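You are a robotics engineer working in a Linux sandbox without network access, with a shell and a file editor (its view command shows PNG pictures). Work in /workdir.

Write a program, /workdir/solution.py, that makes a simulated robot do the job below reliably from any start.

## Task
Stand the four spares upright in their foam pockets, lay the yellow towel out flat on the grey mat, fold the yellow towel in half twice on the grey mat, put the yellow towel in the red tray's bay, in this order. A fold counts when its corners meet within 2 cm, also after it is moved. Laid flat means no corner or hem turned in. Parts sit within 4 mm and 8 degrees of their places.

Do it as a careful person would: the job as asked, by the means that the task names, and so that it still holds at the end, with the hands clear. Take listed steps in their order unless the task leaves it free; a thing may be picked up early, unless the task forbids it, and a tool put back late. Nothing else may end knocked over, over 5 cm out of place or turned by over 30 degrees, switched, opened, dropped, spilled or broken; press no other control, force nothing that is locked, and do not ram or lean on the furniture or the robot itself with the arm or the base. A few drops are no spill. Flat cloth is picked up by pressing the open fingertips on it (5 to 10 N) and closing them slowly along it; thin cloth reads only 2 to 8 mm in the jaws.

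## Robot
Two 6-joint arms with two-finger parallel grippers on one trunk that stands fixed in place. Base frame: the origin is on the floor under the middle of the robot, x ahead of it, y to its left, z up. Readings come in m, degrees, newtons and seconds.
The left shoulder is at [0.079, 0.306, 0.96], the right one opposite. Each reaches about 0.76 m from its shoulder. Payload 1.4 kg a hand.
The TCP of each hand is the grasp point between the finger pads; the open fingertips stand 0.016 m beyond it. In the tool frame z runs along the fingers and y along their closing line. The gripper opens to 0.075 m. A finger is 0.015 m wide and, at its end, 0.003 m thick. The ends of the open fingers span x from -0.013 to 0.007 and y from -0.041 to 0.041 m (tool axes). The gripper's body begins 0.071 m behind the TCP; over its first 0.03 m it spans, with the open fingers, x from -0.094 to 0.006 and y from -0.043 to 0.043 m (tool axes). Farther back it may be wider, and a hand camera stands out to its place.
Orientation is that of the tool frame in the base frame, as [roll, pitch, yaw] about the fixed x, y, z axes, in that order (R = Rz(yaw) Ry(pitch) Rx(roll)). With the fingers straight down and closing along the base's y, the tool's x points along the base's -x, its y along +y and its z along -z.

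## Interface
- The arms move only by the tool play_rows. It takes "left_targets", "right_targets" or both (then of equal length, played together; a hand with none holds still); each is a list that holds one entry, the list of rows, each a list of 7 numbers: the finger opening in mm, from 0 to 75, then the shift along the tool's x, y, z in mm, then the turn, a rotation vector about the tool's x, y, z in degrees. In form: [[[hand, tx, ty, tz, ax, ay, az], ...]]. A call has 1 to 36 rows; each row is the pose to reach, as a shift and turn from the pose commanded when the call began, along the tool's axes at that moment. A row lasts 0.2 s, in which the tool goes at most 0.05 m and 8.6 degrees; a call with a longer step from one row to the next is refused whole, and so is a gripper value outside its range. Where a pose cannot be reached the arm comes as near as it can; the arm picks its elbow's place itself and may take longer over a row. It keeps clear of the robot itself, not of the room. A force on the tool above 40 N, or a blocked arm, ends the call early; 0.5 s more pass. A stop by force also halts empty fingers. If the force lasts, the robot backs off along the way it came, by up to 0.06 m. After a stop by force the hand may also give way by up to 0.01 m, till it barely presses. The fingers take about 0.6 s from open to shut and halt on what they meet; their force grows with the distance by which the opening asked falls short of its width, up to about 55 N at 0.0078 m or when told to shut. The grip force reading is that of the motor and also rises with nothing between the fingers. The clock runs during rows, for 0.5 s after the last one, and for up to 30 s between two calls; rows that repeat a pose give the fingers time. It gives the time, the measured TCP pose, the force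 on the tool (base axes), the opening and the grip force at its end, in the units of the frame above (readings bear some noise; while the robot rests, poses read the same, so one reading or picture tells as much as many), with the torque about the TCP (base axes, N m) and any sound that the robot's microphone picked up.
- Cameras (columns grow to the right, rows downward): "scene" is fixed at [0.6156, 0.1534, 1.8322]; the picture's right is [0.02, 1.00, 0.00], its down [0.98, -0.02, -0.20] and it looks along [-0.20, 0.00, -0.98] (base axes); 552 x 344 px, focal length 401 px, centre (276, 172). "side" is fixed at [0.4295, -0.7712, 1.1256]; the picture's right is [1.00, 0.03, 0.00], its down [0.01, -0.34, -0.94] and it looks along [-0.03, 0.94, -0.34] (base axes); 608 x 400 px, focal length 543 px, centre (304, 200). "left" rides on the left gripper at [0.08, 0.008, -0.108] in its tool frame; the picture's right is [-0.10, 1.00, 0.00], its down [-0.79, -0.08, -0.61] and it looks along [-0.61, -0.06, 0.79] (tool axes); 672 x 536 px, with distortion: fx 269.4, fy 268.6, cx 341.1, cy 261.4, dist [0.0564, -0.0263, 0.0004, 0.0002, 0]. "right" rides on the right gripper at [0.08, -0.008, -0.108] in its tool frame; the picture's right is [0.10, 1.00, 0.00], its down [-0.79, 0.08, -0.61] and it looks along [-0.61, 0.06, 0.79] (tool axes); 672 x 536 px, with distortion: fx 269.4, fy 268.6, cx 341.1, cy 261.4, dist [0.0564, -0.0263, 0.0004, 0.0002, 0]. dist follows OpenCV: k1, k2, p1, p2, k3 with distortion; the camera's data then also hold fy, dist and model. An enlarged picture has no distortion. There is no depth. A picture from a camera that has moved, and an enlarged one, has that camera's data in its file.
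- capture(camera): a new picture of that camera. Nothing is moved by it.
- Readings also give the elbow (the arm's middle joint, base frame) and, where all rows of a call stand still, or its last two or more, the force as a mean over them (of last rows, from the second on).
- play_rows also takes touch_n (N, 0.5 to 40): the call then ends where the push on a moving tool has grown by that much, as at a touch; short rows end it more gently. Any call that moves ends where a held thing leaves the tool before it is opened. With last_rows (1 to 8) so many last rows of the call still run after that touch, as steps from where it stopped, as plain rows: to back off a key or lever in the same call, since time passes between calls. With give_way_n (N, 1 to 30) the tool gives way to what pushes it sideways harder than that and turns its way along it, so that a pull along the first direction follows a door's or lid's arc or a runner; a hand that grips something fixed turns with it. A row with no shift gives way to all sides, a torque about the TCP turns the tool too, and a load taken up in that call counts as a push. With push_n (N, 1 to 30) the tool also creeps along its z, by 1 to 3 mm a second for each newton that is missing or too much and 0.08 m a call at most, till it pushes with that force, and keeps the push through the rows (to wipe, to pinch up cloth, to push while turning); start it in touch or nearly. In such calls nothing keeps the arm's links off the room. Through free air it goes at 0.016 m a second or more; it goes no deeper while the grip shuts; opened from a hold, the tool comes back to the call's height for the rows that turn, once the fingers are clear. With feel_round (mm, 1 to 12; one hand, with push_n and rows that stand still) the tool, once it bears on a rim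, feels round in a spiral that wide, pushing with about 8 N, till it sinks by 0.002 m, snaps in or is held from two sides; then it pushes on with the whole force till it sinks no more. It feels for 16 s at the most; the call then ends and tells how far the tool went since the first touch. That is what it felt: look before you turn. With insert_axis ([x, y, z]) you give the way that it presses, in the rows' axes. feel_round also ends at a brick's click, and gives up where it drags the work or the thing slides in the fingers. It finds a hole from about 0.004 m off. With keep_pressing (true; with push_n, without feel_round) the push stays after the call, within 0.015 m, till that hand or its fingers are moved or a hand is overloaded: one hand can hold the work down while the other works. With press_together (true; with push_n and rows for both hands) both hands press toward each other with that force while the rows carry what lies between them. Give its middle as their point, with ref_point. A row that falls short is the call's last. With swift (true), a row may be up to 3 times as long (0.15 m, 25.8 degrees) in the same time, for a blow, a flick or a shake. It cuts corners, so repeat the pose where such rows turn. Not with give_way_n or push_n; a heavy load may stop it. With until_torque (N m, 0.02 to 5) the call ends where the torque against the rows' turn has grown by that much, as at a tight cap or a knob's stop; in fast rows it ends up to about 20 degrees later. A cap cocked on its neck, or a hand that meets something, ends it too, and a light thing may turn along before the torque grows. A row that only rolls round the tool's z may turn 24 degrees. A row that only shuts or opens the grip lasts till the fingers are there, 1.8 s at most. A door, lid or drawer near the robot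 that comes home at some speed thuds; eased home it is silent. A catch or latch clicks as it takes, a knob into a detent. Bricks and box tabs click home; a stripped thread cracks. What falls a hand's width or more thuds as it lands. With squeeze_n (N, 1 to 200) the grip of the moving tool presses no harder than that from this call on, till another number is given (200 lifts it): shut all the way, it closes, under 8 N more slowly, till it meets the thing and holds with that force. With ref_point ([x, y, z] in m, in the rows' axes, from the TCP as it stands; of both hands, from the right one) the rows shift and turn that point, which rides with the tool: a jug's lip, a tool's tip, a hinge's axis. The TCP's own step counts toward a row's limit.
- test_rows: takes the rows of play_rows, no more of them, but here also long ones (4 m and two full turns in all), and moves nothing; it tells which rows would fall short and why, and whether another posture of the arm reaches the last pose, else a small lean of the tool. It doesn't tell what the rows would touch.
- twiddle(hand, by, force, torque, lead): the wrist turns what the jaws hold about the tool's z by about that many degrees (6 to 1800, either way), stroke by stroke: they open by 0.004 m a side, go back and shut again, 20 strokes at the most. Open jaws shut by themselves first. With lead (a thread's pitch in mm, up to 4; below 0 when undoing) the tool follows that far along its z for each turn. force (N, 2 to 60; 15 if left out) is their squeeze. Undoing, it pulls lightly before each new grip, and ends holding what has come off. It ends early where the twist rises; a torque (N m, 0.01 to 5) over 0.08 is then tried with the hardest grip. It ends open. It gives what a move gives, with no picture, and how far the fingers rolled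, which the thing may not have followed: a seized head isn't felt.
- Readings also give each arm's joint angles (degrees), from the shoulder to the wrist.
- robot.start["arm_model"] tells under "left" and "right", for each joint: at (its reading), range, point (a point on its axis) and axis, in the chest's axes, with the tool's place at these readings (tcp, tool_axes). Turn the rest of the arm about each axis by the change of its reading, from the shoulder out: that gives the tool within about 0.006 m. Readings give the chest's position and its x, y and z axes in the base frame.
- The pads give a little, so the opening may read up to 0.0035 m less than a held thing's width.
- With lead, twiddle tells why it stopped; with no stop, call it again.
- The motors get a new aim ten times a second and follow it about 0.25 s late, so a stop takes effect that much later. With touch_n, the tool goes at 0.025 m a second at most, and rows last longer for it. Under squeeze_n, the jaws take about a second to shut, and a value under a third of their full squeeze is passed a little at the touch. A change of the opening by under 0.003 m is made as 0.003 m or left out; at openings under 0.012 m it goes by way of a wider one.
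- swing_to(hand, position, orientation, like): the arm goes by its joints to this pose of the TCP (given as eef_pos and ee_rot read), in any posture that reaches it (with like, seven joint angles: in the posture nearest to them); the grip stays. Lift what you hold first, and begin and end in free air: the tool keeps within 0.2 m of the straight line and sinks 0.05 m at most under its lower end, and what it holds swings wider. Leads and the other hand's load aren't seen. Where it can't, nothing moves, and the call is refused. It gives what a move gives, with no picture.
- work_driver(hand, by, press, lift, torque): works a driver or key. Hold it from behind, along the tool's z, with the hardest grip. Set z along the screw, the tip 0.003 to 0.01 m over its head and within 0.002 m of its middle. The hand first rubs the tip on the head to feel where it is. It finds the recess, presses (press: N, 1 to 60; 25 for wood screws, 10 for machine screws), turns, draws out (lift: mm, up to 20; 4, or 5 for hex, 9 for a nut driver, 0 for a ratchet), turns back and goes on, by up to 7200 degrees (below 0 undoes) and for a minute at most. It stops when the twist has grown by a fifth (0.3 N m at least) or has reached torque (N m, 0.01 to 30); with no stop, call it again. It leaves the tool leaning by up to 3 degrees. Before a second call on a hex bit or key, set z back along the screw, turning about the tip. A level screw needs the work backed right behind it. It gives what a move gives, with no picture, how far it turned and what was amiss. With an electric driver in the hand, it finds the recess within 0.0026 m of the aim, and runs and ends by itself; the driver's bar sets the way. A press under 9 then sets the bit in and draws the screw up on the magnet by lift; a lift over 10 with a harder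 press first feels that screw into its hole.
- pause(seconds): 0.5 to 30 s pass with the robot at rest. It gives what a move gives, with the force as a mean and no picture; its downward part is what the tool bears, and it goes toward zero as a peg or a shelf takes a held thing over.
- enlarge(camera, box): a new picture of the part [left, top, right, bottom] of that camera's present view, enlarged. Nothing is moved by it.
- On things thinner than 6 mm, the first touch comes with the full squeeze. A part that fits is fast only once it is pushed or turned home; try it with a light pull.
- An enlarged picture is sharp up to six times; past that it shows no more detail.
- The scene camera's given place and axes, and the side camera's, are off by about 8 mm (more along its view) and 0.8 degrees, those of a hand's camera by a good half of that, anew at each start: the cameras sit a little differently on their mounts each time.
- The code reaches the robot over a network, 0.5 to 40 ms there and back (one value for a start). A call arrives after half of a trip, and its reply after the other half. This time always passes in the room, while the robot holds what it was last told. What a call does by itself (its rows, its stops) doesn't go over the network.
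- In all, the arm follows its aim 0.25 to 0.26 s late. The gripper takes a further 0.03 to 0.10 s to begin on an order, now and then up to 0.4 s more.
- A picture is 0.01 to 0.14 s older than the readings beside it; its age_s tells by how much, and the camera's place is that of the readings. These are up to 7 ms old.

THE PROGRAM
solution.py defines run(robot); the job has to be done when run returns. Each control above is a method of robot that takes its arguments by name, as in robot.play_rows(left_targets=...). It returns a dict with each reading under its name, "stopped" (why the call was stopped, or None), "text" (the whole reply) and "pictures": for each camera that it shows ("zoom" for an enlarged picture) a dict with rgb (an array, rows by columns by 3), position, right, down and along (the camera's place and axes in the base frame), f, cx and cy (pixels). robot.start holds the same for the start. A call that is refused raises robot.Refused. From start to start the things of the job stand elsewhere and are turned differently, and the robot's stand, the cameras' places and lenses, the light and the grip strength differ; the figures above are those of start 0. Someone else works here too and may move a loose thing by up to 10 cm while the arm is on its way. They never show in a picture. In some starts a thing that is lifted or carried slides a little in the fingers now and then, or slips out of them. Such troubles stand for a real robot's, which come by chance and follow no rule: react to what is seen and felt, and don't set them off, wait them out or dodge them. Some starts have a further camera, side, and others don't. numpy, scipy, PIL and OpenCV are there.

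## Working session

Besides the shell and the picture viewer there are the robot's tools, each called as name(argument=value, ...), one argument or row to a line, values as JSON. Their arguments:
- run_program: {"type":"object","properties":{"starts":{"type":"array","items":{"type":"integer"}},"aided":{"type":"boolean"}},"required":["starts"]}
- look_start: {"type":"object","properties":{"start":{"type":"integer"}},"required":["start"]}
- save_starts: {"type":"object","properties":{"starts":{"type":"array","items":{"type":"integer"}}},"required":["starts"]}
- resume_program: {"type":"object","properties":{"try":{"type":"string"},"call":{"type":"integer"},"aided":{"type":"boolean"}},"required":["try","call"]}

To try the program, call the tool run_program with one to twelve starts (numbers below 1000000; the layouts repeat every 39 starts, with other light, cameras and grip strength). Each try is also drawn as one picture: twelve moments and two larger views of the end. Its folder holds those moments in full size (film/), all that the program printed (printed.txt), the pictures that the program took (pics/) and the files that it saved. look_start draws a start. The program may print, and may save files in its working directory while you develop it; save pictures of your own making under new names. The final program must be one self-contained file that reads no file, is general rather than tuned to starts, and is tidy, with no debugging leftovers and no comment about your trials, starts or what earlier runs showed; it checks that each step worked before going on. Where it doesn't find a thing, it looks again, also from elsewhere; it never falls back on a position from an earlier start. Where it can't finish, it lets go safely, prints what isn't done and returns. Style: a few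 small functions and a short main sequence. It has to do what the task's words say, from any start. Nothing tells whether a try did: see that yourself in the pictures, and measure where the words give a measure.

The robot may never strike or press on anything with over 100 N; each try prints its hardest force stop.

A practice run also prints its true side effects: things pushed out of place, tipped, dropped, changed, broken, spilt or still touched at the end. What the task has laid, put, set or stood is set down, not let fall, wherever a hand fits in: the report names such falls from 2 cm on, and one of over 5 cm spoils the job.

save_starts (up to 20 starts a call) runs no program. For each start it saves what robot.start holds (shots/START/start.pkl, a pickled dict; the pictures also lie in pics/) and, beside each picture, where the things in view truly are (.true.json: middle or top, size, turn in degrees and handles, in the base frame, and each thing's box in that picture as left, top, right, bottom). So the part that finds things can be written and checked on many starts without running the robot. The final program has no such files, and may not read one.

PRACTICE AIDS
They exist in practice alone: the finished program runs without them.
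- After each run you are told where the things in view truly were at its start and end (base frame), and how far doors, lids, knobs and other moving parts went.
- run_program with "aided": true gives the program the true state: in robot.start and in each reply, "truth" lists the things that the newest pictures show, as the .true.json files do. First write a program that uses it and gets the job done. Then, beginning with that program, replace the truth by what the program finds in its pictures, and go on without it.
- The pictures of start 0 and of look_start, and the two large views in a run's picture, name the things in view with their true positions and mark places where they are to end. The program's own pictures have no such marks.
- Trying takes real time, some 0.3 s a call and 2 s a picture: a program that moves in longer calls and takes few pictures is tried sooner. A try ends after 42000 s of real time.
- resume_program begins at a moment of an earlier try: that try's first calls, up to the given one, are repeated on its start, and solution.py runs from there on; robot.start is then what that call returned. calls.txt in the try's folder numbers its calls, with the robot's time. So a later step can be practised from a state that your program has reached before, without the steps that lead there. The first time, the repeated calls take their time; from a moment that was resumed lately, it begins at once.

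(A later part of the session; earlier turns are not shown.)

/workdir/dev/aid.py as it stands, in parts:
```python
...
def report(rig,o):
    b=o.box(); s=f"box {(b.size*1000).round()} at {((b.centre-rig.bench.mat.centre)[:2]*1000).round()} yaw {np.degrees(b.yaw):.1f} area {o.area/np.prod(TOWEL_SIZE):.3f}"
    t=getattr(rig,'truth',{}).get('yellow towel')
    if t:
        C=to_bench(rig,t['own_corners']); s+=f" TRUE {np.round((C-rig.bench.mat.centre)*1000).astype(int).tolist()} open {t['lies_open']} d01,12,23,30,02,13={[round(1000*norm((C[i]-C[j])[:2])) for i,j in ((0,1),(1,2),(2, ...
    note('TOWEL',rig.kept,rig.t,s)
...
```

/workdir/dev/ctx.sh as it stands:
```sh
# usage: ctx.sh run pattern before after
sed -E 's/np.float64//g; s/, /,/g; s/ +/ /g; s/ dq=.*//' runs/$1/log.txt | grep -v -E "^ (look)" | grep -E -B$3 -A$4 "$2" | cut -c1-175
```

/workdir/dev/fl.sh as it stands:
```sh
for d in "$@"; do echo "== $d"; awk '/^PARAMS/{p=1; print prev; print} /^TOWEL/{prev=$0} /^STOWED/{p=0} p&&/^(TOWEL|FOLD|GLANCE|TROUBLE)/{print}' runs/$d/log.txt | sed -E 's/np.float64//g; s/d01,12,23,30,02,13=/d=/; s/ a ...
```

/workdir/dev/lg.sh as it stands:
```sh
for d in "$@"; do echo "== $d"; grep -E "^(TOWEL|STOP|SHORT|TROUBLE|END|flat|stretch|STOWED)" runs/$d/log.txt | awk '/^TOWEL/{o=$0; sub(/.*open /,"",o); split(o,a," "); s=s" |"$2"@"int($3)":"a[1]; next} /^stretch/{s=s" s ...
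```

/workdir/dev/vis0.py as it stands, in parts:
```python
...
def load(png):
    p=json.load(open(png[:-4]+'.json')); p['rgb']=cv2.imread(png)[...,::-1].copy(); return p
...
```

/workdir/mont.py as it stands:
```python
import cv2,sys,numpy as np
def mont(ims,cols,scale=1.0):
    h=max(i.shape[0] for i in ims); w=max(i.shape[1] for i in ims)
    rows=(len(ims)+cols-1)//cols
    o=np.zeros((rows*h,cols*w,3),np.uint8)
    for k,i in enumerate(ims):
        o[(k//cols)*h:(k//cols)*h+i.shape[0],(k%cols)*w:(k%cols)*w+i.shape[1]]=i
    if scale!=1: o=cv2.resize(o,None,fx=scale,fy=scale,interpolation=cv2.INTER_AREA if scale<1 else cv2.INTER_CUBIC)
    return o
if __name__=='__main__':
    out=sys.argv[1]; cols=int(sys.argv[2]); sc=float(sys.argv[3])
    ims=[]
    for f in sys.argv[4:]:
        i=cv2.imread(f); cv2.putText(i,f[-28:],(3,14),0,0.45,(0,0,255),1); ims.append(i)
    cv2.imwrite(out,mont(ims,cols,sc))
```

```bash
cd /workdir; sh dev/lg.sh 017_start6 017_start9 017_start16 017_start19 017_start2; for k in 9 16 19 2 7; do echo "== $k"; awk '/^STEP fold_away/{p=1; print prev} /^TOWEL/{prev=$0} p&&/^(TOWEL|FOLD|GLANCE|TROUBLE|VARIANT|STOW|STEP|folded|   beneath|pinch|   hem)/{print}' runs/017_start$k/log.txt | sed -E 's/np.float64//g; s/d01,12,23,30,02,13=/d=/; s/ area [0-9.]+//; s/ open [0-9.]+//; s/, /,/g; s/ +/ /g' | cut -c1-190 | head -52; done
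```

```text
== 017_start6
 |17@19:0.26 |20@53:0.31 span0.434 |22@87:0.48 |23@92:0.55 <TROUBLE no second corner> |24@101:0.25 |25@110:0.36 span0.429 |27@144:0.39 |28@150:0.43 <TROUBLE no second corner> <TROUBLE 150.3 no long side of the towel was found> |29@168:0.27 |32@193:0.21 |33@201:0.32 span0.314 |35@238:0.38 span0.452 |37@268:0.46 |38@274:0.57 span0.335 |40@307:0.98 span0.353 |44@348:0.99 |57@383:0.51 |64@413:0.26 |71@453:0.27 |77@489:0.27 <TROUBLE the towel is not where it was seen> |79@498:0.27 <TROUBLE the towel's hem cannot be reached> |80@498:0.27 <END 498.9>
== 017_start9
 |17@18:0.26 |20@53:0.35 span0.441 |22@84:0.44 |23@89:0.56 span0.358 |27@124:0.99 span0.342 |31@160:0.99 |44@194:0.53 |51@224:0.27 |58@259:0.26 |64@293:0.28 |70@324:0.34 <TROUBLE the pinch missed the towel> |74@349:0.35 <END 349.6>
== 017_start16
 |17@21:0.26 |20@49:0.41 span0.397 |22@81:0.49 |23@86:0.54 span0.355 |25@129:0.93 span0.349 |29@168:0.99 |42@204:0.52 |49@237:0.26 |56@270:0.25 <TROUBLE the towel's hem cannot be reached> |57@270:0.25 <TROUBLE the towel's hem cannot be reached> |58@270:0.25 <TROUBLE the towel's hem cannot be reached> |59@270:0.25 <END 270.3>
== 017_start19
 |17@20:0.26 |20@59:0.39 span0.458 |22@91:0.41 |23@98:0.47 span0.31 |25@136:0.9 span0.344 |29@174:0.99 |42@211:0.52 |49@240:0.27 |56@274:0.26 |62@309:0.3 |70@348:0.35 <END 348.4>
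== 017_start2
 |17@22:0.26 |20@55:0.35 span0.331 |22@95:1.0 |35@130:0.53 |42@160:0.28 <TROUBLE the towel's hem cannot be reached> |44@160:0.28 |50@191:0.24 <TROUBLE the towel is not where it was seen> |52@203:0.24 <END 203.2>
== 9
TOWEL 31 160.4 box [280. 377.] at [48. 12.] yaw -3.0 TRUE [[-98,-169,3],[179,-176,7],[194,192,4],[-73,207,3]] d=[277,368,267,377,464,458]
STEP fold_away 160.4
pinch left [-74,190,0] [ 0.9986 -0.0529 0. ] 0.0 True 0.018
pinch right [-98,-155,0] [ 0.9986 -0.0529 0. ] 0.0 True 0.018
 hem -1.0 0.52
 hem 0.0 0.5
GLANCE closed 174.8 [[-94,-168,5],[178,-176,7],[195,192,4],[-68,207,5]] {'left': ([-65,189,3],0.0077),'right': ([-90,-157,4],0.007)}
GLANCE drawn 179.3 [[-130,-174,131],[79,-170,7],[79,199,3],[-129,194,135]] {'left': ([-127,179,133],0.0026),'right': ([-128,-165,131],0.0026)}
FOLD left start [-71,204,3] end [78,196,3] b [66,188,0] w 0.0026
FOLD right start [-96,-168,3] end [77,-170,3] b [65,-162,0] w 0.0026
GLANCE arched 182.3 [[49,-168,39],[75,-170,7],[80,199,3],[53,204,40]] {'left': ([53,186,37],0.0026),'right': ([50,-159,38],0.0026)}
 beneath left 2.9
 beneath right -3.1
GLANCE placed 184.9 [[65,-169,16],[79,-170,3],[90,197,3],[72,204,19]] {'left': ([72,189,16],0.0026),'right': ([66,-158,16],0.0026)}
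TOWEL 44 194.8 box [141. 383.] at [12. 18.] yaw -1.4 TRUE [[78,-166,16],[77,-172,6],[89,200,3],[83,204,12]] d=[6,372,7,370,366,376]
folded? [-0.4 1.6] 0.949
STEP fold_across 194.8
pinch left [24,208,0] [-0.0236 -0.9997 0. ] 0.0 True 0.026
 hem 1.5 0.47
GLANCE closed 206.8 [[77,-161,16],[76,-167,6],[89,203,4],[80,205,15]] {'left': ([26,193,9],0.008)}
FOLD left start [84,202,3] end [76,-169,3] b [18,-155,0] w 0.0058
GLANCE arched 212.8 [[78,-161,11],[76,-167,3],[68,-135,44],[74,-149,34]] {'left': ([19,-133,50],0.0058)}
 beneath left -6.7
GLANCE placed 215.4 [[81,-164,10],[79,-170,3],[65,-130,45],[72,-166,21]] {'left': ([20,-146,18],0.0058)}
TOWEL 51 224.6 box [141. 190.] at [ 10. -76.] yaw 0.7 TRUE [[82,-162,9],[79,-168,3],[76,-145,31],[80,-166,14]] d=[7,23,21,4,18,2]
folded? [-3.1 -4.5] 0.964
folded? [-3.1 -4.5] 0.964
VARIANT F 224.6
pinch right [80,-86,0] [-0.9999 -0.0115 0. ] 0.42 True 0.042
 hem 2.5 0.45
GLANCE closed 239.3 [[58,-155,38],[78,-156,13],[65,-136,52],[47,-161,46]] {'right': ([49,-87,16],0.009)}
STOW w 0.008 {'angle3': 3.141592653589793,'at3': (0.5,-0.05),'tab3': 0.042,'spin3': 0}
GLANCE hanging 246.3 [[-65,-96,210],[-44,-53,159],[-104,-77,240],[-77,-107,206]] {'right': ([-80,-34,194],0.0077)}
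GLANCE placed 250.7 [[55,-126,35],[58,-121,9],[7,-114,78],[42,-144,45]] {'right': ([16,-73,26],0.0077)}
TOWEL 58 259.5 box [151. 187.] at [-13. -73.] yaw 11.8 TRUE [[61,-141,3],[59,-125,3],[72,-120,18],[49,-155,6]] d=[16,14,42,18,24,32]
folded? [ 6.5 -6.8] 0.908
VARIANT D 259.5
pinch right [70,-114,0] [-0.9788 -0.2047 0. ] 0.42 True 0.042
 hem 14.5 0.21
GLANCE closed 273.4 [[52,-141,13],[59,-126,3],[42,-126,21],[50,-154,17]] {'right': ([39,-121,16],0.0086)}
STOW w 0.008 {'angle3': 3.141592653589793,'at3': (0.5,-0.3),'tab3': 0.042,'spin3': 0}
GLANCE hanging 281.0 [[-65,0,240],[-12,-56,3],[-84,9,244],[-61,-14,245]] {'right': ([-84,9,237],0.0074)}
GLANCE placed 285.4 [[42,-133,25],[23,-72,2],[28,-116,32],[32,-150,36]] {'right': ([27,-115,24],0.0074)}
TOWEL 64 293.9 box [139. 236.] at [-25. -56.] yaw 26.0 TRUE [[47,-144,17],[23,-71,3],[66,-107,5],[45,-152,22]] d=[77,56,50,8,42,84]
folded? [-5.1 41.9] 0.813
VARIANT E 293.9
pinch right [45,-153,0] [-0.438 0.899 0. ] 0.0 True 0.042
 hem 8.5 0.33
GLANCE closed 305.4 [[50,-134,5],[24,-73,2],[73,-111,3],[32,-120,2]] {'right': ([31,-119,8],0.008)}
STOW w 0.007 {'angle3': 1.5707963267948966,'at3': (0.15,-0.5),'tab3': 0.042,'spin3': 0}
GLANCE hanging 313.0 [[-8,-117,7],[-23,-34,3],[-3,14,269],[-45,38,252]] {'right': ([-48,37,259],0.007)}
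GLANCE placed 318.0 [[-13,-125,2],[-23,-38,2],[60,-143,22],[8,-146,11]] {'right': ([5,-145,19],0.0067)}
== 16
TOWEL 29 168.9 box [280. 379.] at [12. -0.] yaw 2.9 TRUE [[155,-182,9],[-111,-194,3],[-134,180,3],[141,187,11]] d=[266,375,275,369,464,456]
STEP fold_away 168.9
pinch left [-134,166,0] [0.9987 0.0506 0. ] 0.0 True 0.018
pinch right [-111,-180,0] [0.9987 0.0506 0. ] 0.0 True 0.018
 hem 0.5 0.49
 hem -0.5 0.51
GLANCE closed 183.1 [[155,-182,9],[-106,-194,5],[-132,182,2],[140,188,10]] {'left': ([-126,166,5],0.0089),'right': ([-104,-180,4],0.0089)}
GLANCE drawn 187.6 [[46,-184,9],[-160,-179,130],[-167,189,124],[45,188,9]] {'left': ([-160,175,133],0.0019),'right': ([-159,-168,131],0.0026)}
FOLD left start [-131,179,3] end [44,190,3] b [32,178,0] w 0.0019
FOLD right start [-110,-193,3] end [46,-182,3] b [34,-171,0] w 0.0026
GLANCE arched 190.9 [[46,-184,9],[14,-181,35],[26,191,24],[45,188,9]] {'left': ([18,179,36],0.0019),'right': ([16,-166,36],0.0026)}
 beneath left 3.8
 beneath right 2.1
GLANCE placed 193.6 [[55,-182,2],[39,-179,18],[38,192,6],[48,188,3]] {'left': ([37,178,12],0.0019),'right': ([39,-167,17],0.0026)}
TOWEL 42 204.1 box [138. 383.] at [-19. 6.] yaw 1.7 TRUE [[54,-183,6],[52,-178,18],[38,193,8],[45,187,6]] d=[5,371,9,370,376,365]
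folded? [-3. 1.8] 0.963
STEP fold_across 204.1
pinch left [-16,193,0] [ 0.0293 -0.9996 0. ] 0.0 True 0.026
 hem 2.5 0.45
GLANCE closed 215.9 [[53,-182,6],[51,-177,18],[39,195,14],[43,189,5]] {'left': ([-10,174,8],0.0059)}
FOLD left start [43,189,3] end [54,-181,3] b [-6,-166,0] w 0.0056
GLANCE arched 222.0 [[53,-183,5],[53,-177,16],[56,-139,52],[40,-113,54]] {'left': ([-6,-144,47],0.0056)}
 beneath left -2.0
GLANCE placed 224.7 [[53,-185,4],[54,-180,9],[56,-176,31],[8,-133,48]] {'left': ([-2,-163,21],0.0059)}
TOWEL 49 237.7 box [143. 191.] at [-14. -94.] yaw 2.3 TRUE [[52,-185,5],[54,-179,10],[56,-186,16],[56,-168,27]] d=[6,7,18,17,4,11]
folded? [-0.8 -2.7] 0.954
folded? [-0.8 -2.7] 0.954
VARIANT B 237.7
pinch right [57,-184,0] [-0.7254 0.6883 0. ] 0.14 True 0.058
 hem 6.5 0.37
GLANCE closed 251.4 [[25,-150,6],[27,-148,10],[26,-151,6],[34,-147,32]] {'right': ([15,-153,4],0.0096)}
STOW w 0.0096 {'angle3': 2.3415926535897933,'at3': (0.5,-0.5),'tab3': 0.058,'spin3': 0}
GLANCE hanging 258.6 [[-70,-71,18],[-92,24,245],[-92,23,240],[-92,17,267]] {'right': ([-96,22,247],0.0092)}
GLANCE placed 263.1 [[-66,-86,3],[-1,-121,20],[-2,-124,16],[3,-117,42]] {'right': ([-7,-122,22],0.0092)}
TOWEL 56 270.3 box [143. 191.] at [ 25. -122.] yaw 12.7 TRUE [[-15,-158,3],[111,-173,3],[105,-188,6],[98,-197,8]] d=[127,16,11,120,124,27]
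folded? [-1. -2.8] 0.875
VARIANT D 270.3
TROUBLE the towel's hem cannot be reached
TOWEL 57 270.3 box [143. 191.] at [ 25. -122.] yaw 12.7 TRUE [[-15,-158,3],[111,-173,3],[105,-188,6],[98,-197,8]] d=[127,16,11,120,124,27]
folded? [-0.9 -2.6] 0.874
VARIANT F 270.3
TROUBLE the towel's hem cannot be reached
TOWEL 58 270.3 box [143. 191.] at [ 25. -122.] yaw 12.7 TRUE [[-15,-158,3],[111,-173,3],[105,-188,6],[98,-197,8]] d=[127,16,11,120,124,27]
folded? [-0.8 -2.8] 0.874
VARIANT B 270.3
TROUBLE the towel's hem cannot be reached
TOWEL 59 270.3 box [143. 191.] at [ 25. -122.] yaw 12.7 TRUE [[-15,-158,3],[111,-173,3],[105,-188,6],[98,-197,8]] d=[127,16,11,120,124,27]
folded? [-0.9 -2.7] 0.875
== 19
TOWEL 29 174.2 box [283. 379.] at [42. -7.] yaw 3.4 TRUE [[191,-181,12],[-74,-197,3],[-103,175,4],[174,184,7]] d=[265,373,277,365,462,455]
STEP fold_away 174.2
pinch left [-106,158,0] [0.9982 0.0594 0. ] 0.0 True 0.018
pinch right [-79,-187,0] [0.9982 0.0594 0. ] 0.0 True 0.018
 hem 2.5 0.45
 hem 0.5 0.49
GLANCE closed 189.4 [[191,-181,11],[-60,-185,13],[-93,178,3],[171,185,7]] {'left': ([-94,161,4],0.0034),'right': ([-63,-178,5],0.0028)}
GLANCE drawn 193.9 [[70,-190,11],[-132,-175,135],[-135,182,124],[76,179,7]] {'left': ([-134,166,130],0.0024),'right': ([-134,-171,130],0.0028)}
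FOLD left start [-104,171,3] end [74,176,3] b [61,164,0] w 0.0024
FOLD right start [-75,-200,3] end [68,-192,3] b [57,-180,0] w 0.0028
GLANCE arched 197.0 [[70,-191,10],[45,-183,45],[49,177,32],[72,179,7]] {'left': ([47,163,35],0.0024),'right': ([41,-178,38],0.0028)}
 beneath left -2.9
 beneath right 0.2
GLANCE placed 199.7 [[74,-190,4],[57,-185,19],[61,180,9],[73,179,5]] {'left': ([61,164,14],0.0026),'right': ([55,-179,13],0.0028)}
TOWEL 42 211.1 box [143. 383.] at [ 1. -12.] yaw 0.1 TRUE [[73,-191,8],[68,-192,16],[70,177,10],[72,176,4]] d=[5,369,2,367,368,368]
folded? [1.9 1.5] 0.946
STEP fold_across 211.1
pinch left [10,178,0] [ 0.0023 -1. 0. ] 0.0 True 0.026
 hem -0.5 0.51
GLANCE closed 222.3 [[73,-188,8],[69,-189,16],[75,179,12],[66,184,4]] {'left': ([17,162,7],0.0058)}
FOLD left start [69,173,3] end [66,-196,3] b [6,-184,0] w 0.0058
GLANCE arched 228.4 [[74,-188,7],[70,-189,13],[74,-164,52],[45,-117,45]] {'left': ([7,-163,49],0.0056)}
 beneath left -1.0
GLANCE placed 231.0 [[74,-190,6],[71,-191,12],[68,-195,27],[17,-149,44]] {'left': ([7,-180,21],0.006)}
TOWEL 49 240.3 box [141. 196.] at [ 3. -108.] yaw 2.0 TRUE [[74,-189,5],[71,-191,10],[72,-197,20],[57,-179,43]] d=[4,6,23,20,8,18]
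folded? [-2.9 2. ] 0.951
folded? [-2.9 2. ] 0.951
VARIANT D 240.3
pinch right [73,-165,0] [-0.9994 -0.0343 0. ] 0.28 True 0.042
 hem -0.5 0.49
GLANCE closed 252.7 [[65,-179,23],[62,-180,31],[40,-186,37],[48,-169,40]] {'right': ([43,-159,18],0.0086)}
STOW w 0.0084 {'angle3': 3.141592653589793,'at3': (0.5,-0.3),'tab3': 0.042,'spin3': 0}
GLANCE hanging 261.1 [[-58,0,252],[-62,-5,257],[-72,-24,254],[-82,-5,257]] {'right': ([-84,5,235],0.0082)}
GLANCE placed 265.6 [[45,-139,41],[37,-141,51],[19,-151,55],[21,-127,55]] {'right': ([22,-121,29],0.0084)}
TOWEL 56 274.2 box [141. 197.] at [ 7. -96.] yaw 5.6 TRUE [[88,-168,13],[82,-179,10],[75,-184,21],[77,-169,30]] d=[13,9,15,11,21,11]
folded? [-3.4 3.3] 0.915
VARIANT B 274.2
pinch right [77,-183,0] [-0.7628 0.6466 0. ] 0.14 True 0.058
 hem 2.5 0.45
GLANCE closed 286.4 [[56,-136,13],[48,-143,9],[44,-147,8],[39,-153,60]] {'right': ([40,-151,14],0.011)}
STOW w 0.0108 {'angle3': 2.3415926535897933,'at3': (0.5,-0.5),'tab3': 0.058,'spin3': 0}
GLANCE hanging 297.5 [[-169,12,27],[-68,20,244],[-76,24,241],[-92,22,290]] {'right': ([-77,21,249],0.0086)}
GLANCE placed 302.2 [[-172,-30,3],[22,-131,18],[15,-137,19],[12,-133,69]] {'right': ([12,-138,23],0.0084)}
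TOWEL 62 309.2 box [290. 169.] at [ -4. -81.] yaw -33.2 TRUE [[-167,-70,16],[71,-204,3],[54,-212,22],[64,-218,36]] d=[273,19,13,275,263,15]
folded? [25.3 95.5] 0.598
VARIANT E 309.2
pinch right [-12,-171,0] [0.5474 0.8369 0. ] 0.0 True 0.042
 hem 5.0 0.4
GLANCE closed 320.6 [[-160,-85,21],[63,-199,3],[41,-205,3],[55,-203,23]] {'right': ([15,-133,15],0.0096)}
STOW w 0.009 {'angle3': 1.5707963267948966,'at3': (0.15,-0.5),'tab3': 0.042,'spin3': 0}
GLANCE hanging 334.7 [[-71,-37,132],[-80,-33,237],[-89,-33,245],[-71,-29,284]] {'right': ([-120,33,273],0.0076)}
GLANCE placed 339.8 [[10,-142,3],[78,-112,3],[67,-130,6],[102,-132,14]] {'right': ([19,-119,25],0.0072)}
== 2
TOWEL 22 95.1 box [282. 377.] at [-47. -6.] yaw 0.6 TRUE [[-179,-197,7],[97,-189,10],[87,182,7],[-182,180,3]] d=[276,370,269,377,463,462]
STEP fold_away 95.1
pinch left [-183,166,0] [0.9999 0.0111 0. ] 0.0 True 0.018
pinch right [-181,-181,0] [0.9999 0.0111 0. ] 0.0 True 0.018
 hem 0.0 0.5
 hem 0.0 0.5
GLANCE closed 109.3 [[-175,-197,5],[96,-190,10],[87,182,6],[-177,180,4]] {'left': ([-173,167,5],0.0083),'right': ([-175,-185,3],0.0076)}
GLANCE drawn 113.9 [[-215,-184,132],[-7,-184,10],[-8,186,7],[-216,189,134]] {'left': ([-215,176,133],0.0025),'right': ([-216,-174,132],0.0025)}
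FOLD left start [-180,179,3] end [-8,186,3] b [-20,181,0] w 0.0025
FOLD right start [-179,-195,3] end [-9,-182,3] b [-21,-177,0] w 0.0025
GLANCE arched 117.1 [[-35,-184,42],[-8,-184,10],[-9,187,7],[-35,194,36]] {'left': ([-34,181,36],0.0025),'right': ([-36,-172,41],0.0025)}
 beneath left 4.7
 beneath right 1.1
GLANCE placed 119.7 [[-17,-184,17],[1,-182,3],[8,187,3],[-11,196,19]] {'left': ([-10,182,17],0.0025),'right': ([-21,-173,16],0.0025)}
TOWEL 35 130.3 box [141. 382.] at [-68. 6.] yaw -1.4 TRUE [[-1,-179,17],[0,-182,7],[7,189,3],[2,192,16]] d=[3,371,6,371,368,374]
folded? [0.4 1.3] 0.946
STEP fold_across 130.3
pinch left [-58,196,0] [-0.025 -0.9997 0. ] 0.0 True 0.026
 hem 3.5 0.43
GLANCE closed 142.6 [[-4,-176,16],[-3,-179,7],[7,191,3],[4,189,21]] {'left': ([-51,176,8],0.004)}
FOLD left start [1,193,3] end [-3,-180,3] b [-62,-165,0] w 0.0036
GLANCE arched 148.6 [[-2,-176,13],[-3,-179,6],[-9,-113,52],[0,-153,51]] {'left': ([-60,-142,49],0.0036)}
 beneath left -5.1
GLANCE placed 151.1 [[-1,-176,9],[-2,-180,3],[-10,-157,39],[-5,-177,26]] {'left': ([-62,-158,19],0.0036)}
TOWEL 42 160.2 box [140. 191.] at [-70. -86.] yaw 0.3 TRUE [[-1,-174,9],[-2,-178,3],[-7,-165,21],[-1,-180,14]] d=[4,14,16,6,11,2]
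folded? [-3.8 -2.8] 0.964
folded? [-3.8 -2.8] 0.964
VARIANT F 160.2
TROUBLE the towel's hem cannot be reached
TOWEL 44 160.2 box [140. 191.] at [-70. -86.] yaw 0.4 TRUE [[-1,-174,9],[-2,-178,3],[-7,-165,21],[-1,-180,14]] d=[4,14,16,6,11,2]
folded? [-3.7 -2.9] 0.964
VARIANT B 160.2
pinch right [-3,-179,0] [-0.7012 0.713 0. ] 0.42 True 0.058
 hem 4.0 0.4
GLANCE closed 173.0 [[-30,-141,16],[-33,-143,9],[-28,-140,47],[-32,-144,22]] {'right': ([-39,-142,13],0.0086)}
STOW w 0.0086 {'angle3': 2.3415926535897933,'at3': (0.5,-0.5),'tab3': 0.058,'spin3': 0}
GLANCE hanging 180.1 [[-147,3,242],[-148,3,234],[-150,-2,272],[-150,-1,246]] {'right': ([-153,3,238],0.0086)}
GLANCE placed 184.5 [[-50,-123,30],[-53,-127,23],[-49,-117,60],[-53,-126,36]] {'right': ([-60,-123,26],0.0086)}
TOWEL 50 191.5 box [140. 185.] at [ -55. -130.] yaw 0.2 TRUE [[6,-218,37],[13,-212,21],[-3,-117,26],[5,-218,44]] d=[9,96,101,1,101,10]
folded? [-4.2 -9.2] 0.956
VARIANT D 191.5
pinch right [13,-185,0] [-1. -0.0031 0. ] 1.0 True 0.042
 hem -25.0 0.0
TROUBLE the towel is not where it was seen
TOWEL 52 203.2 box [140. 185.] at [ -55. -130.] yaw 0.1 TRUE [[6,-218,37],[13,-212,21],[-3,-117,26],[5,-218,44]] d=[9,96,101,1,101,10]
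folded? [-4.3 -9.2] 0.957
== 7
TOWEL 29 167.2 box [280. 378.] at [-64. -3.] yaw -2.9 TRUE [[-206,-185,3],[67,-193,6],[85,174,4],[-185,189,7]] d=[273,367,270,375,462,458]
STEP fold_away 167.2
pinch left [-187,174,0] [ 0.9987 -0.0508 0. ] 0.0 True 0.018
pinch right [-207,-170,0] [ 0.9987 -0.0508 0. ] 0.0 True 0.018
 hem 0.5 0.49
 hem -0.5 0.51
GLANCE closed 181.0 [[-201,-185,5],[43,-199,6],[85,170,3],[-179,185,15]] {'left': ([-176,174,3],0.0075),'right': ([-199,-171,4],0.0078)}
GLANCE drawn 185.2 [[-238,-190,129],[-51,-200,6],[-26,170,3],[-239,172,141]] {'left': ([-238,161,132],0.0024),'right': ([-237,-180,130],0.0024)}
FOLD left start [-184,188,3] end [-28,169,3] b [-40,159,0] w 0.0024
FOLD right start [-205,-183,3] end [-51,-199,3] b [-62,-188,0] w 0.0024
GLANCE arched 188.4 [[-77,-194,40],[-51,-200,6],[-27,170,3],[-89,171,82]] {'left': ([-89,162,72],0.0024),'right': ([-75,-179,42],0.0024)}
 beneath left 1.9
 beneath right -0.8
GLANCE placed 191.8 [[-63,-198,13],[-45,-197,3],[-15,166,3],[-34,168,27]] {'left': ([-34,157,16],0.0024),'right': ([-63,-185,14],0.0024)}
TOWEL 42 203.5 box [149. 387.] at [-94. -7.] yaw 0.2 TRUE [[-20,-186,8],[-46,-199,3],[-17,169,3],[-20,171,16]] d=[29,369,4,357,355,371]
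folded? [8. 5.8] 0.891
STEP fold_across 203.5
TROUBLE 203.5 the towel's hem cannot be reached
TOWEL 44 203.5 box [149. 387.] at [-94. -7.] yaw 0.2 TRUE [[-20,-186,8],[-46,-199,3],[-17,169,3],[-20,171,16]] d=[29,369,4,357,355,371]
folded? [ 4.9 192.7] 0.892
folded? [7.9 5.7] 0.892
STEP fold_across 203.5
TROUBLE 203.5 the towel's hem cannot be reached
TOWEL 46 203.5 box [149. 387.] at [-94. -7.] yaw 0.2 TRUE [[-20,-186,8],[-46,-199,3],[-17,169,3],[-20,171,16]] d=[29,369,4,357,355,371]
folded? [ 5. 192.8] 0.891
folded? [8. 5.8] 0.891
STEP fold_across 203.5
TROUBLE 203.5 the towel's hem cannot be reached
TOWEL 48 203.5 box [149. 387.] at [-94. -7.] yaw 0.2 TRUE [[-20,-186,8],[-46,-199,3],[-17,169,3],[-20,171,16]] d=[29,369,4,357,355,371]
folded? [ 5. 192.7] 0.892
folded? [8. 5.7] 0.892
STEP fold_across 203.5
TROUBLE 203.5 the towel's hem cannot be reached
TOWEL 50 203.5 box [149. 387.] at [-94. -7.] yaw 0.2 TRUE [[-20,-186,8],[-46,-199,3],[-17,169,3],[-20,171,16]] d=[29,369,4,357,355,371]
folded? [ 5.1 192.8] 0.89
folded? [8.1 5.8] 0.89
STEP fold_across 203.5
TROUBLE 203.5 the towel's hem cannot be reached
TOWEL 52 203.5 box [149. 387.] at [-94. -7.] yaw 0.2 TRUE [[-20,-186,8],[-46,-199,3],[-17,169,3],[-20,171,16]] d=[29,369,4,357,355,371]
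folded? [ 4.9 192.8] 0.892
folded? [7.9 5.8] 0.892
STEP fold_across 203.5
TROUBLE 203.5 the towel's hem cannot be reached
TOWEL 54 203.5 box [149. 387.] at [-94. -7.] yaw 0.2 TRUE [[-20,-186,8],[-46,-199,3],[-17,169,3],[-20,171,16]] d=[29,369,4,357,355,371]
folded? [ 4.9 192.7] 0.891
folded? [7.9 5.7] 0.891
STEP fold_across 203.5
TROUBLE 203.5 the towel's hem cannot be reached
TOWEL 56 203.5 box [149. 387.] at [-94. -7.] yaw 0.2 TRUE [[-20,-186,8],[-46,-199,3],[-17,169,3],[-20,171,16]] d=[29,369,4,357,355,371]
folded? [ 5.1 192.7] 0.89
folded? [8.1 5.7] 0.89
STEP fold_across 203.5
```

```bash
cd /workdir; cat dev/show.py; ls runs/017_start19/*.pkl | tail -32 | xargs -n1 basename | tr '\n' ' '; ls runs/017_start19/pics | tail -60 | tr '\n' ' '; python3 dev/show.py 4 480 017_start19:42,44,45,46,47,48,49,51,52,53,55,56
```

```text
import sys,pickle,glob,cv2,numpy as np
sys.path[:0]=['/workdir']
from mont import mont
def show(d,ids,cols=4,size=400,out='v/a.png',gain=True):
    ims=[]
    for f in sorted(glob.glob(d+'/v*.pkl')):
        n=int(f.split('/v')[-1][:3]); tag=f.split('_')[-1][:-4]
        if n in ids or tag in ids:
            k=pickle.load(open(f,'rb')); im=k['picture']['rgb'][...,::-1].copy()
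            if gain: im=np.clip(im*min(3,230/np.percentile(im,99)),0,255).astype(np.uint8)
            im=cv2.resize(im,None,fx=size/im.shape[1],fy=size/im.shape[1],interpolation=cv2.INTER_AREA)
            cv2.putText(im,f"{d.split('start')[-1]}:{n} {tag} t={k['t']}",(3,14),0,0.45,(0,0,255),1); ims.append(im)
    return ims
if __name__=='__main__':
    cols=int(sys.argv[1]); size=int(sys.argv[2]); ims=[]
    for spec in sys.argv[3:]:
        d,ids=spec.split(':'); ids=[int(i) if i.isdigit() else i for i in ids.split(',')]
        ims+=show('runs/'+d,ids,size=size)
    cv2.imwrite('v/a.png',mont(ims,cols))
v039_right.pkl v040_left.pkl v041_right.pkl v042_zoom.pkl v043_zoom.pkl v044_left.pkl v045_left.pkl v046_left.pkl v047_left.pkl v048_left.pkl v049_zoom.pkl v050_zoom.pkl v051_right.pkl v052_right.pkl v053_right.pkl v054_right.pkl v055_right.pkl v056_zoom.pkl v057_right.pkl v058_right.pkl v059_right.pkl v060_right.pkl v061_right.pkl v062_zoom.pkl v063_right.pkl v064_right.pkl v065_right.pkl v066_right.pkl v067_right.pkl v068_zoom.pkl v069_zoom.pkl v070_zoom.pkl 174_zoom.json 174_zoom.png 176_right.json 176_right.png 180_right.json 180_right.png 183_right.json 183_right.png 184_zoom.json 184_zoom.png 188_right.json 188_right.png 189_zoom.json 189_zoom.png 192_right.json 192_right.png 193_zoom.json 193_zoom.png 197_zoom.json 197_zoom.png 199_right.json 199_right.png 203_right.json 203_right.png 206_right.json 206_right.png 207_zoom.json 207_zoom.png 212_right.json 212_right.png 213_zoom.json 213_zoom.png 215_right.json 215_right.png 216_zoom.json 216_zoom.png 220_zoom.json 220_zoom.png 222_right.json 222_right.png 226_right.json 226_right.png 229_right.json 229_right.png 230_zoom.json 230_zoom.png 235_right.json 235_right.png 236_zoom.json 236_zoom.png 238_right.json 238_right.png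 239_zoom.json 239_zoom.png 243_zoom.json 243_zoom.png 244_zoom.json 244_zoom.png 245_zoom.json 245_zoom.png 
```

View /workdir/v/a.png

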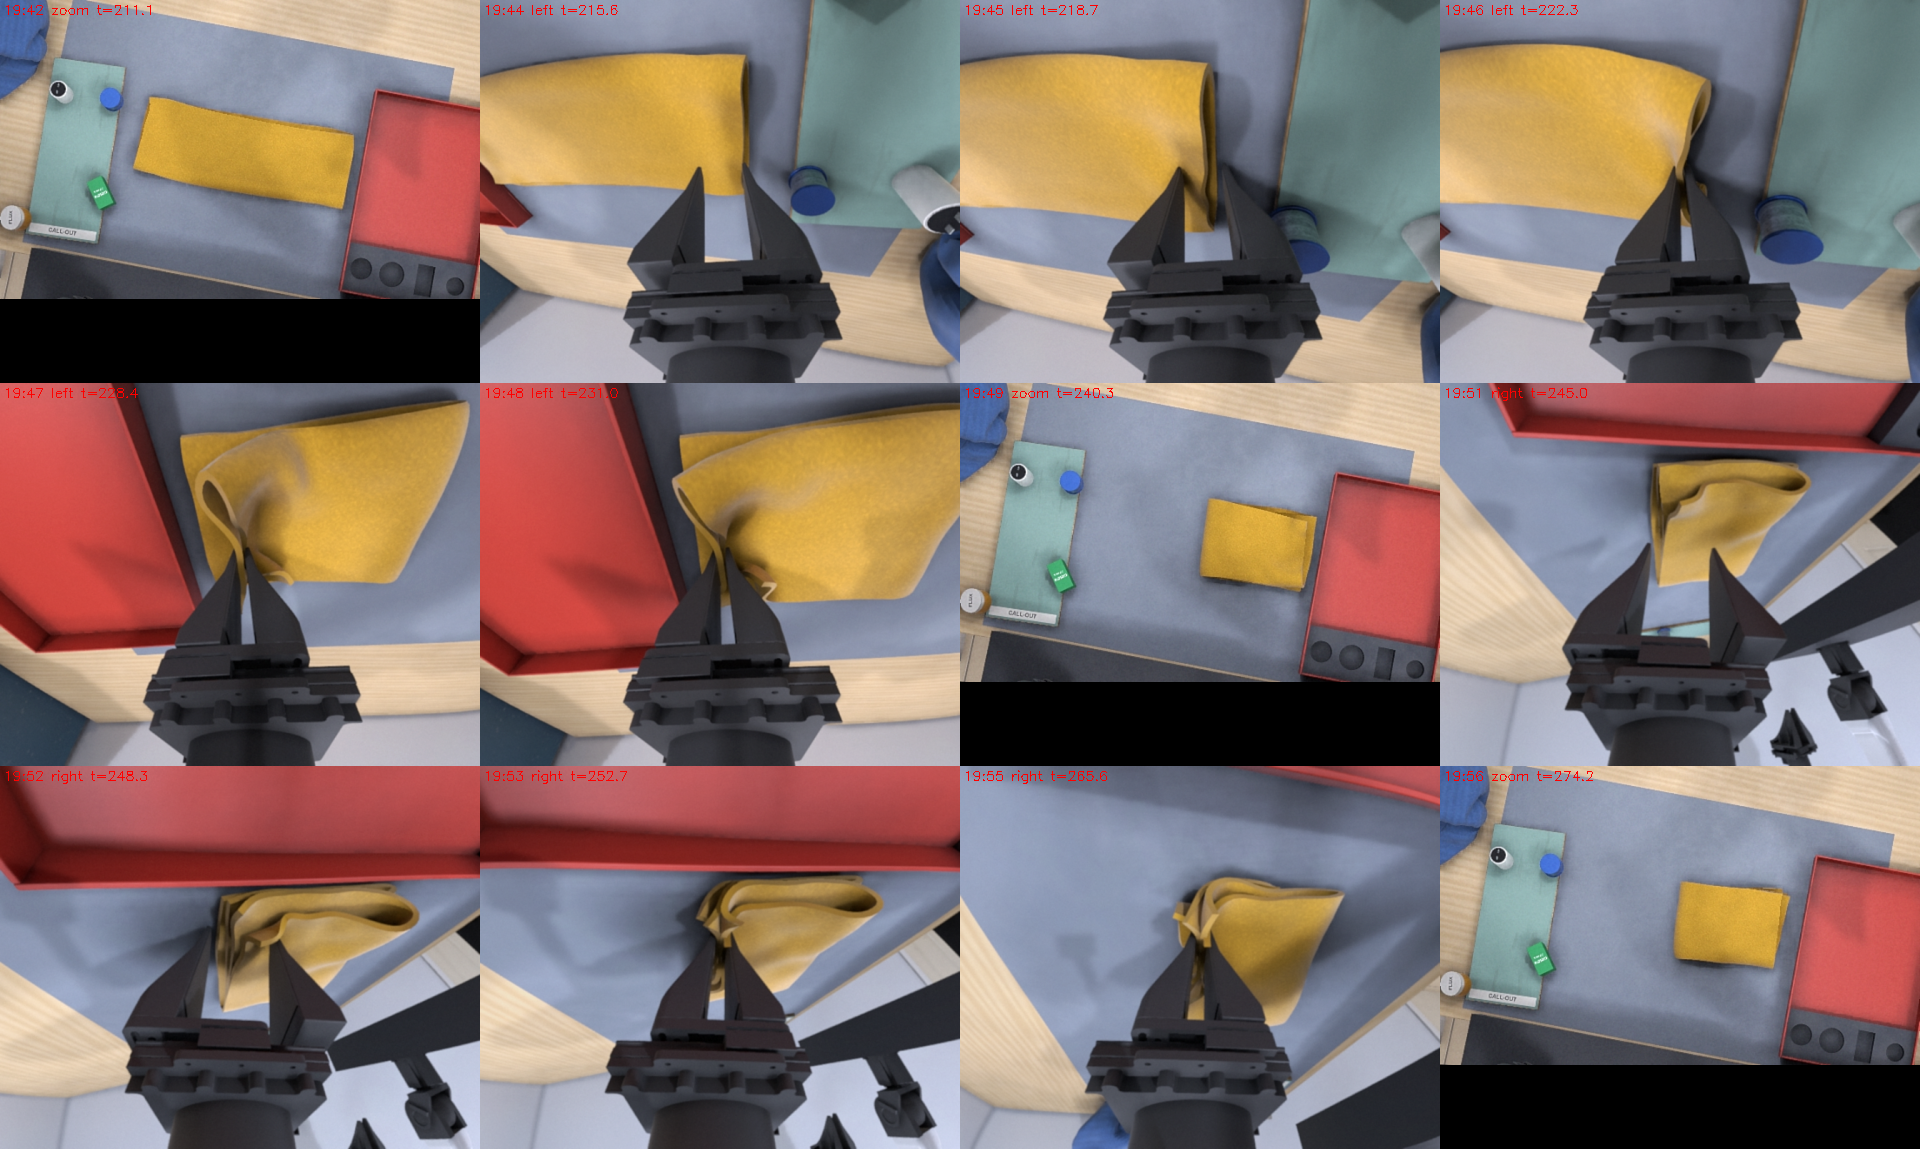

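```bash
cd /workdir; ls runs | grep -E "^01[0-4]" | tr '\n' ' '; for d in runs/013_* runs/012_*; do sh dev/fl.sh $(basename $d) | grep -E "^(==|PARAMS|TOWEL|GLANCE placed)" | cut -c1-165; done 2>/dev/null | head -90
```

```text
010_start12 010_start19 010_start5 010_start9 011_start0 011_start16 011_start17 011_start6 012_start14 012_start16 012_start17 012_start19 012_start2 012_start6 012_start7 012_start9 013_start13 013_start14 013_start16 013_start17 013_start19 013_start2 013_start21 013_start22 013_start3 013_start6 013_start7 013_start9 014_start9 == 013_start13
== 013_start14
TOWEL 43 190.6 box [281. 380.] yaw 3.3 TRUE [[172,184,6],[-102,174,3],[-79,-202,3],[195,-186,6]] d=[274,376,275,371,460,466]
PARAMS {'tab1': (0.014),'inset2': (0.06),'tab2': (0.026),'tab3': (0.028)}
GLANCE placed 214.1 [[164,189,5],[145,190,19],[176,-182,12],[195,-180,10]] {'left': ([144,173,13],0.0015),'right': ([174,-172,15],0.0022)}
TOWEL 56 229.2 box [144. 384.] yaw 6.1 TRUE [[159,190,6],[143,195,15],[187,-174,18],[197,-179,7]] d=[17,372,11,371,365,378]
GLANCE placed 249.0 [[196,-148,18],[181,-160,33],[190,-169,11],[198,-175,6]] {'left': ([138,-154,21],0.0059)}
TOWEL 64 257.6 box [152. 196.] yaw 4.6 TRUE [[194,-150,17],[184,-172,15],[188,-169,10],[197,-176,5]] d=[24,5,11,26,20,14]
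GLANCE placed 282.2 [[97,-408,26],[73,-423,20],[71,-423,10],[39,-369,7]] {'right': ([-31,-328,24],0.0081)}
TOWEL 71 294.6 box [153. 194.] yaw 1.8 TRUE [[96,-411,26],[73,-426,18],[70,-426,8],[40,-371,7]] d=[28,3,63,69,31,65]
== 013_start16
TOWEL 48 253.7 box [281. 380.] yaw 1.2 TRUE [[179,177,4],[-96,177,7],[-82,-200,3],[188,-182,3]] d=[275,377,271,359,459,458]
PARAMS {'tab1': (0.018),'inset2': (0.06),'tab2': (0.026),'tab3': (0.028)}
GLANCE placed 277.8 [[173,181,3],[149,184,20],[161,-191,13],[187,-188,3]] {'left': ([151,171,16],0.0026),'right': ([160,-172,13],0.0026)}
TOWEL 61 288.5 box [139. 381.] yaw 3.7 TRUE [[166,185,3],[155,184,16],[169,-191,10],[186,-188,3]] d=[11,375,17,374,376,373]
GLANCE placed 311.1 [[177,-139,42],[176,-157,50],[176,-189,9],[192,-186,3]] {'left': ([130,-154,27],0.0033)}
TOWEL 69 324.5 box [147. 196.] yaw 5.6 TRUE [[182,-181,30],[178,-200,14],[177,-188,9],[192,-186,3]] d=[19,12,15,11,9,20]
GLANCE placed 347.8 [[82,-413,27],[64,-424,8],[54,-422,7],[24,-367,6]] {'right': ([-17,-325,25],0.0078)}
TOWEL 76 355.4 box [153. 194.] yaw -7.1 TRUE [[55,-415,28],[36,-426,7],[27,-424,7],[-2,-367,7]] d=[22,9,64,75,29,70]
== 013_start17
TOWEL 57 349.3 box [280. 377.] yaw -5.0 TRUE [[90,182,3],[-175,208,6],[-211,-166,3],[63,-184,10]] d=[266,376,275,366,460,458]
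PARAMS {'tab1': (0.018),'inset2': (0.06),'tab2': (0.02),'tab3': (0.028)}
GLANCE placed 372.6 [[94,181,3],[68,185,19],[39,-182,14],[62,-184,14]] {'left': ([66,171,18],0.0024),'right': ([40,-171,14],0.0027)}
TOWEL 70 383.5 box [142. 384.] yaw -4.5 TRUE [[92,184,3],[81,186,16],[54,-188,13],[65,-183,10]] d=[11,374,12,367,373,368]
GLANCE placed 404.1 [[61,-156,38],[54,-163,46],[57,-188,10],[69,-186,8]] {'left': ([12,-153,28],0.0057)}
TOWEL 78 412.9 box [142. 201.] yaw -2.9 TRUE [[62,-186,23],[52,-201,14],[56,-189,9],[68,-187,4]] d=[18,13,12,6,7,21]
GLANCE placed 440.9 [[107,-379,24],[76,-405,7],[51,-394,12],[49,-399,7]] {'right': ([-9,-330,37],0.0076)}
TOWEL 85 449.0 box [170. 163.] yaw -9.6 TRUE [[89,-387,7],[59,-416,7],[34,-403,13],[32,-409,7]] d=[42,28,6,62,58,28]
== 013_start19
TOWEL 60 374.5 box [280. 378.] yaw 1.6 TRUE [[176,194,7],[-95,190,5],[-89,-187,3],[186,-180,9]] d=[271,377,275,374,464,465]
PARAMS {'tab1': (0.018),'inset2': (0.04),'tab2': (0.02),'tab3': (0.036)}
GLANCE placed 397.5 [[181,189,10],[154,200,8],[154,-178,16],[174,-182,8]] {'left': ([152,186,16],0.0028),'right': ([155,-170,16],0.0024)}
TOWEL 73 407.7 box [142. 381.] yaw -1.4 TRUE [[186,190,7],[169,189,14],[174,-176,16],[175,-181,10]] d=[17,365,5,371,366,370]
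GLANCE placed 429.8 [[170,-149,24],[154,-150,31],[181,-192,13],[183,-197,7]] {'left': ([140,-151,22],0.0064)}
TOWEL 81 443.4 box [145. 206.] yaw -3.0 TRUE [[165,-168,21],[147,-183,15],[173,-202,14],[174,-207,9]] d=[23,32,5,40,35,36]
GLANCE placed 467.0 [[81,-393,44],[60,-407,38],[40,-397,12],[34,-389,7]] {'right': ([-9,-332,27],0.0078)}
TOWEL 88 475.4 box [147. 179.] yaw -1.4 TRUE [[75,-401,30],[52,-414,24],[34,-400,12],[28,-391,7]] d=[26,23,11,48,41,33]
== 013_start2
TOWEL 64 399.4 box [280. 377.] yaw 5.1 TRUE [[134,176,3],[-139,158,3],[-106,-211,3],[163,-188,16]] d=[274,371,270,365,456,459]
PARAMS {'tab1': (0.018),'inset2': (0.04),'tab2': (0.02),'tab3': (0.028)}
GLANCE placed 422.6 [[144,178,4],[110,173,8],[144,-191,23],[162,-192,11]] {'left': ([106,166,21],0.0029),'right': ([143,-179,24],0.0025)}
TOWEL 77 434.0 box [142. 382.] yaw 3.2 TRUE [[145,178,3],[128,171,21],[162,-187,19],[162,-193,10]] d=[18,360,6,371,365,366]
GLANCE placed 455.0 [[165,-153,21],[154,-154,29],[177,-191,17],[177,-195,11]] {'left': ([127,-157,22],0.0032)}
TOWEL 85 468.9 box [143. 201.] yaw 6.2 TRUE [[166,-162,24],[158,-182,15],[177,-197,15],[176,-201,9]] d=[22,24,4,40,37,26]
GLANCE placed 488.9 [[182,-179,26],[172,-199,22],[192,-212,13],[191,-214,7]] {'right': ([75,-143,20],0.0043)}
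TOWEL 92 493.8 box [145. 200.] yaw 10.6 TRUE [[190,-175,27],[178,-196,23],[193,-214,12],[192,-216,6]] d=[24,23,2,41,39,24]
== 013_start21
== 013_start22
== 013_start3
== 013_start6
== 013_start7
TOWEL 56 335.7 box [283. 379.] yaw -1.7 TRUE [[-174,180,3],[99,170,3],[89,-195,6],[-188,-196,3]] d=[273,365,277,376,458,465]
PARAMS {'tab1': (0.018),'inset2': (0.06),'tab2': (0.026),'tab3': (0.036)}
GLANCE placed 358.3 [[77,171,5],[93,176,3],[88,-197,4],[59,-199,14]] {'left': ([75,160,12],0.0017),'right': ([57,-187,15],0.0024)}
TOWEL 69 369.2 box [141. 380.] yaw -0.9 TRUE [[80,173,9],[91,176,3],[87,-197,6],[76,-192,18]] d=[11,373,12,365,370,368]
GLANCE placed 390.5 [[86,-175,43],[82,-164,44],[93,-210,6],[83,-206,15]] {'left': ([31,-164,22],0.0037)}
TOWEL 77 404.5 box [145. 190.] yaw 2.0 TRUE [[87,-210,28],[89,-201,26],[93,-210,4],[84,-208,12]] d=[9,10,9,4,6,9]
GLANCE placed 427.1 [[79,-429,13],[97,-406,15],[58,-404,7],[56,-423,9]] {'right': ([-13,-332,29],0.0082)}
TOWEL 84 434.2 box [158. 193.] yaw -12.5 TRUE [[29,-430,13],[53,-413,19],[16,-401,7],[10,-420,9]] d=[29,39,20,21,32,44]
== 013_start9
TOWEL 55 281.4 box [281. 378.] yaw 3.0 TRUE [[190,185,8],[-83,183,3],[-67,-194,3],[208,-172,3]] d=[273,377,276,357,458,459]
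PARAMS {'tab1': (0.014),'inset2': (0.06),'tab2': (0.026),'tab3': (0.028)}
TOWEL 63 308.0 box [278. 377.] yaw 2.9 TRUE [[179,193,5],[-98,181,3],[-73,-194,3],[197,-180,3]] d=[277,376,270,373,462,466]
TOWEL 63 308.0 box [278. 377.] yaw 2.9 TRUE [[179,193,5],[-98,181,3],[-73,-194,3],[197,-180,3]] d=[277,376,270,373,462,466]
PARAMS {'tab1': (0.014),'inset2': (0.06),'tab2': (0.026),'tab3': (0.036)}
GLANCE placed 330.6 [[168,196,3],[142,197,19],[178,-175,7],[196,-169,3]] {'left': ([142,180,14],0.0016),'right': ([177,-164,13],0.0026)}
TOWEL 76 340.9 box [143. 381.] yaw 5.8 TRUE [[164,196,4],[141,202,19],[190,-165,19],[195,-172,3]] d=[24,370,9,369,362,378]
TOWEL 79 352.2 box [143. 382.] yaw 5.3 TRUE [[164,196,4],[141,202,19],[190,-165,19],[195,-172,3]] d=[24,370,9,369,362,378]
TOWEL 82 379.8 box [274. 157.] yaw 33.5 TRUE [[235,147,18],[250,118,65],[6,-32,3],[-17,17,6]] d=[33,286,54,284,291,285]
== 012_start14
== 012_start16
== 012_start17
== 012_start19
== 012_start2
== 012_start6
== 012_start7
== 012_start9
```

```bash
cd /workdir; cat > dev/zoomv.py <<'E'
import sys,pickle,glob,cv2,numpy as np
sys.path[:0]=['/workdir']
from mont import mont
# usage: zoomv.py cols x0,y0,x1,y1 scale run:ids ...
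cols=int(sys.argv[1]); x0,y0,x1,y1=map(int,sys.argv[2].split(',')); sc=float(sys.argv[3]); ims=[]
for spec in sys.argv[4:]:
    d,ids=spec.split(':')
    for n in ids.split(','):
        k=pickle.load(open(glob.glob(f'runs/{d}/v{int(n):03d}_*.pkl')[0],'rb')); im=k['picture']['rgb'][...,::-1]
        im=np.clip(im*min(3,240/np.percentile(im,99)),0,255).astype(np.uint8)[y0:y1,x0:x1]
        im=cv2.resize(im,None,fx=sc,fy=sc,interpolation=cv2.INTER_CUBIC); cv2.putText(im,f"{d.split('start')[-1]}:{n} t={k['t']}",(3,14),0,0.45,(0,0,255),1); ims.append(im)
cv2.imwrite('v/a.png',mont(ims,cols))
E
ls runs/017_start9/*.pkl | tail -30 | xargs -n1 basename | tr '\n' ' '; python3 dev/zoomv.py 4 220,70,500,290 1.7 017_start9:53,54,55,57,59,60,61,63 017_start16:51,52,53,55
```

```text
v045_zoom.pkl v046_left.pkl v047_left.pkl v048_left.pkl v049_left.pkl v050_left.pkl v051_zoom.pkl v052_zoom.pkl v053_right.pkl v054_right.pkl v055_right.pkl v056_right.pkl v057_right.pkl v058_zoom.pkl v059_right.pkl v060_right.pkl v061_right.pkl v062_right.pkl v063_right.pkl v064_zoom.pkl v065_right.pkl v066_right.pkl v067_right.pkl v068_right.pkl v069_right.pkl v070_zoom.pkl v071_right.pkl v072_right.pkl v073_right.pkl v074_zoom.pkl 
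```

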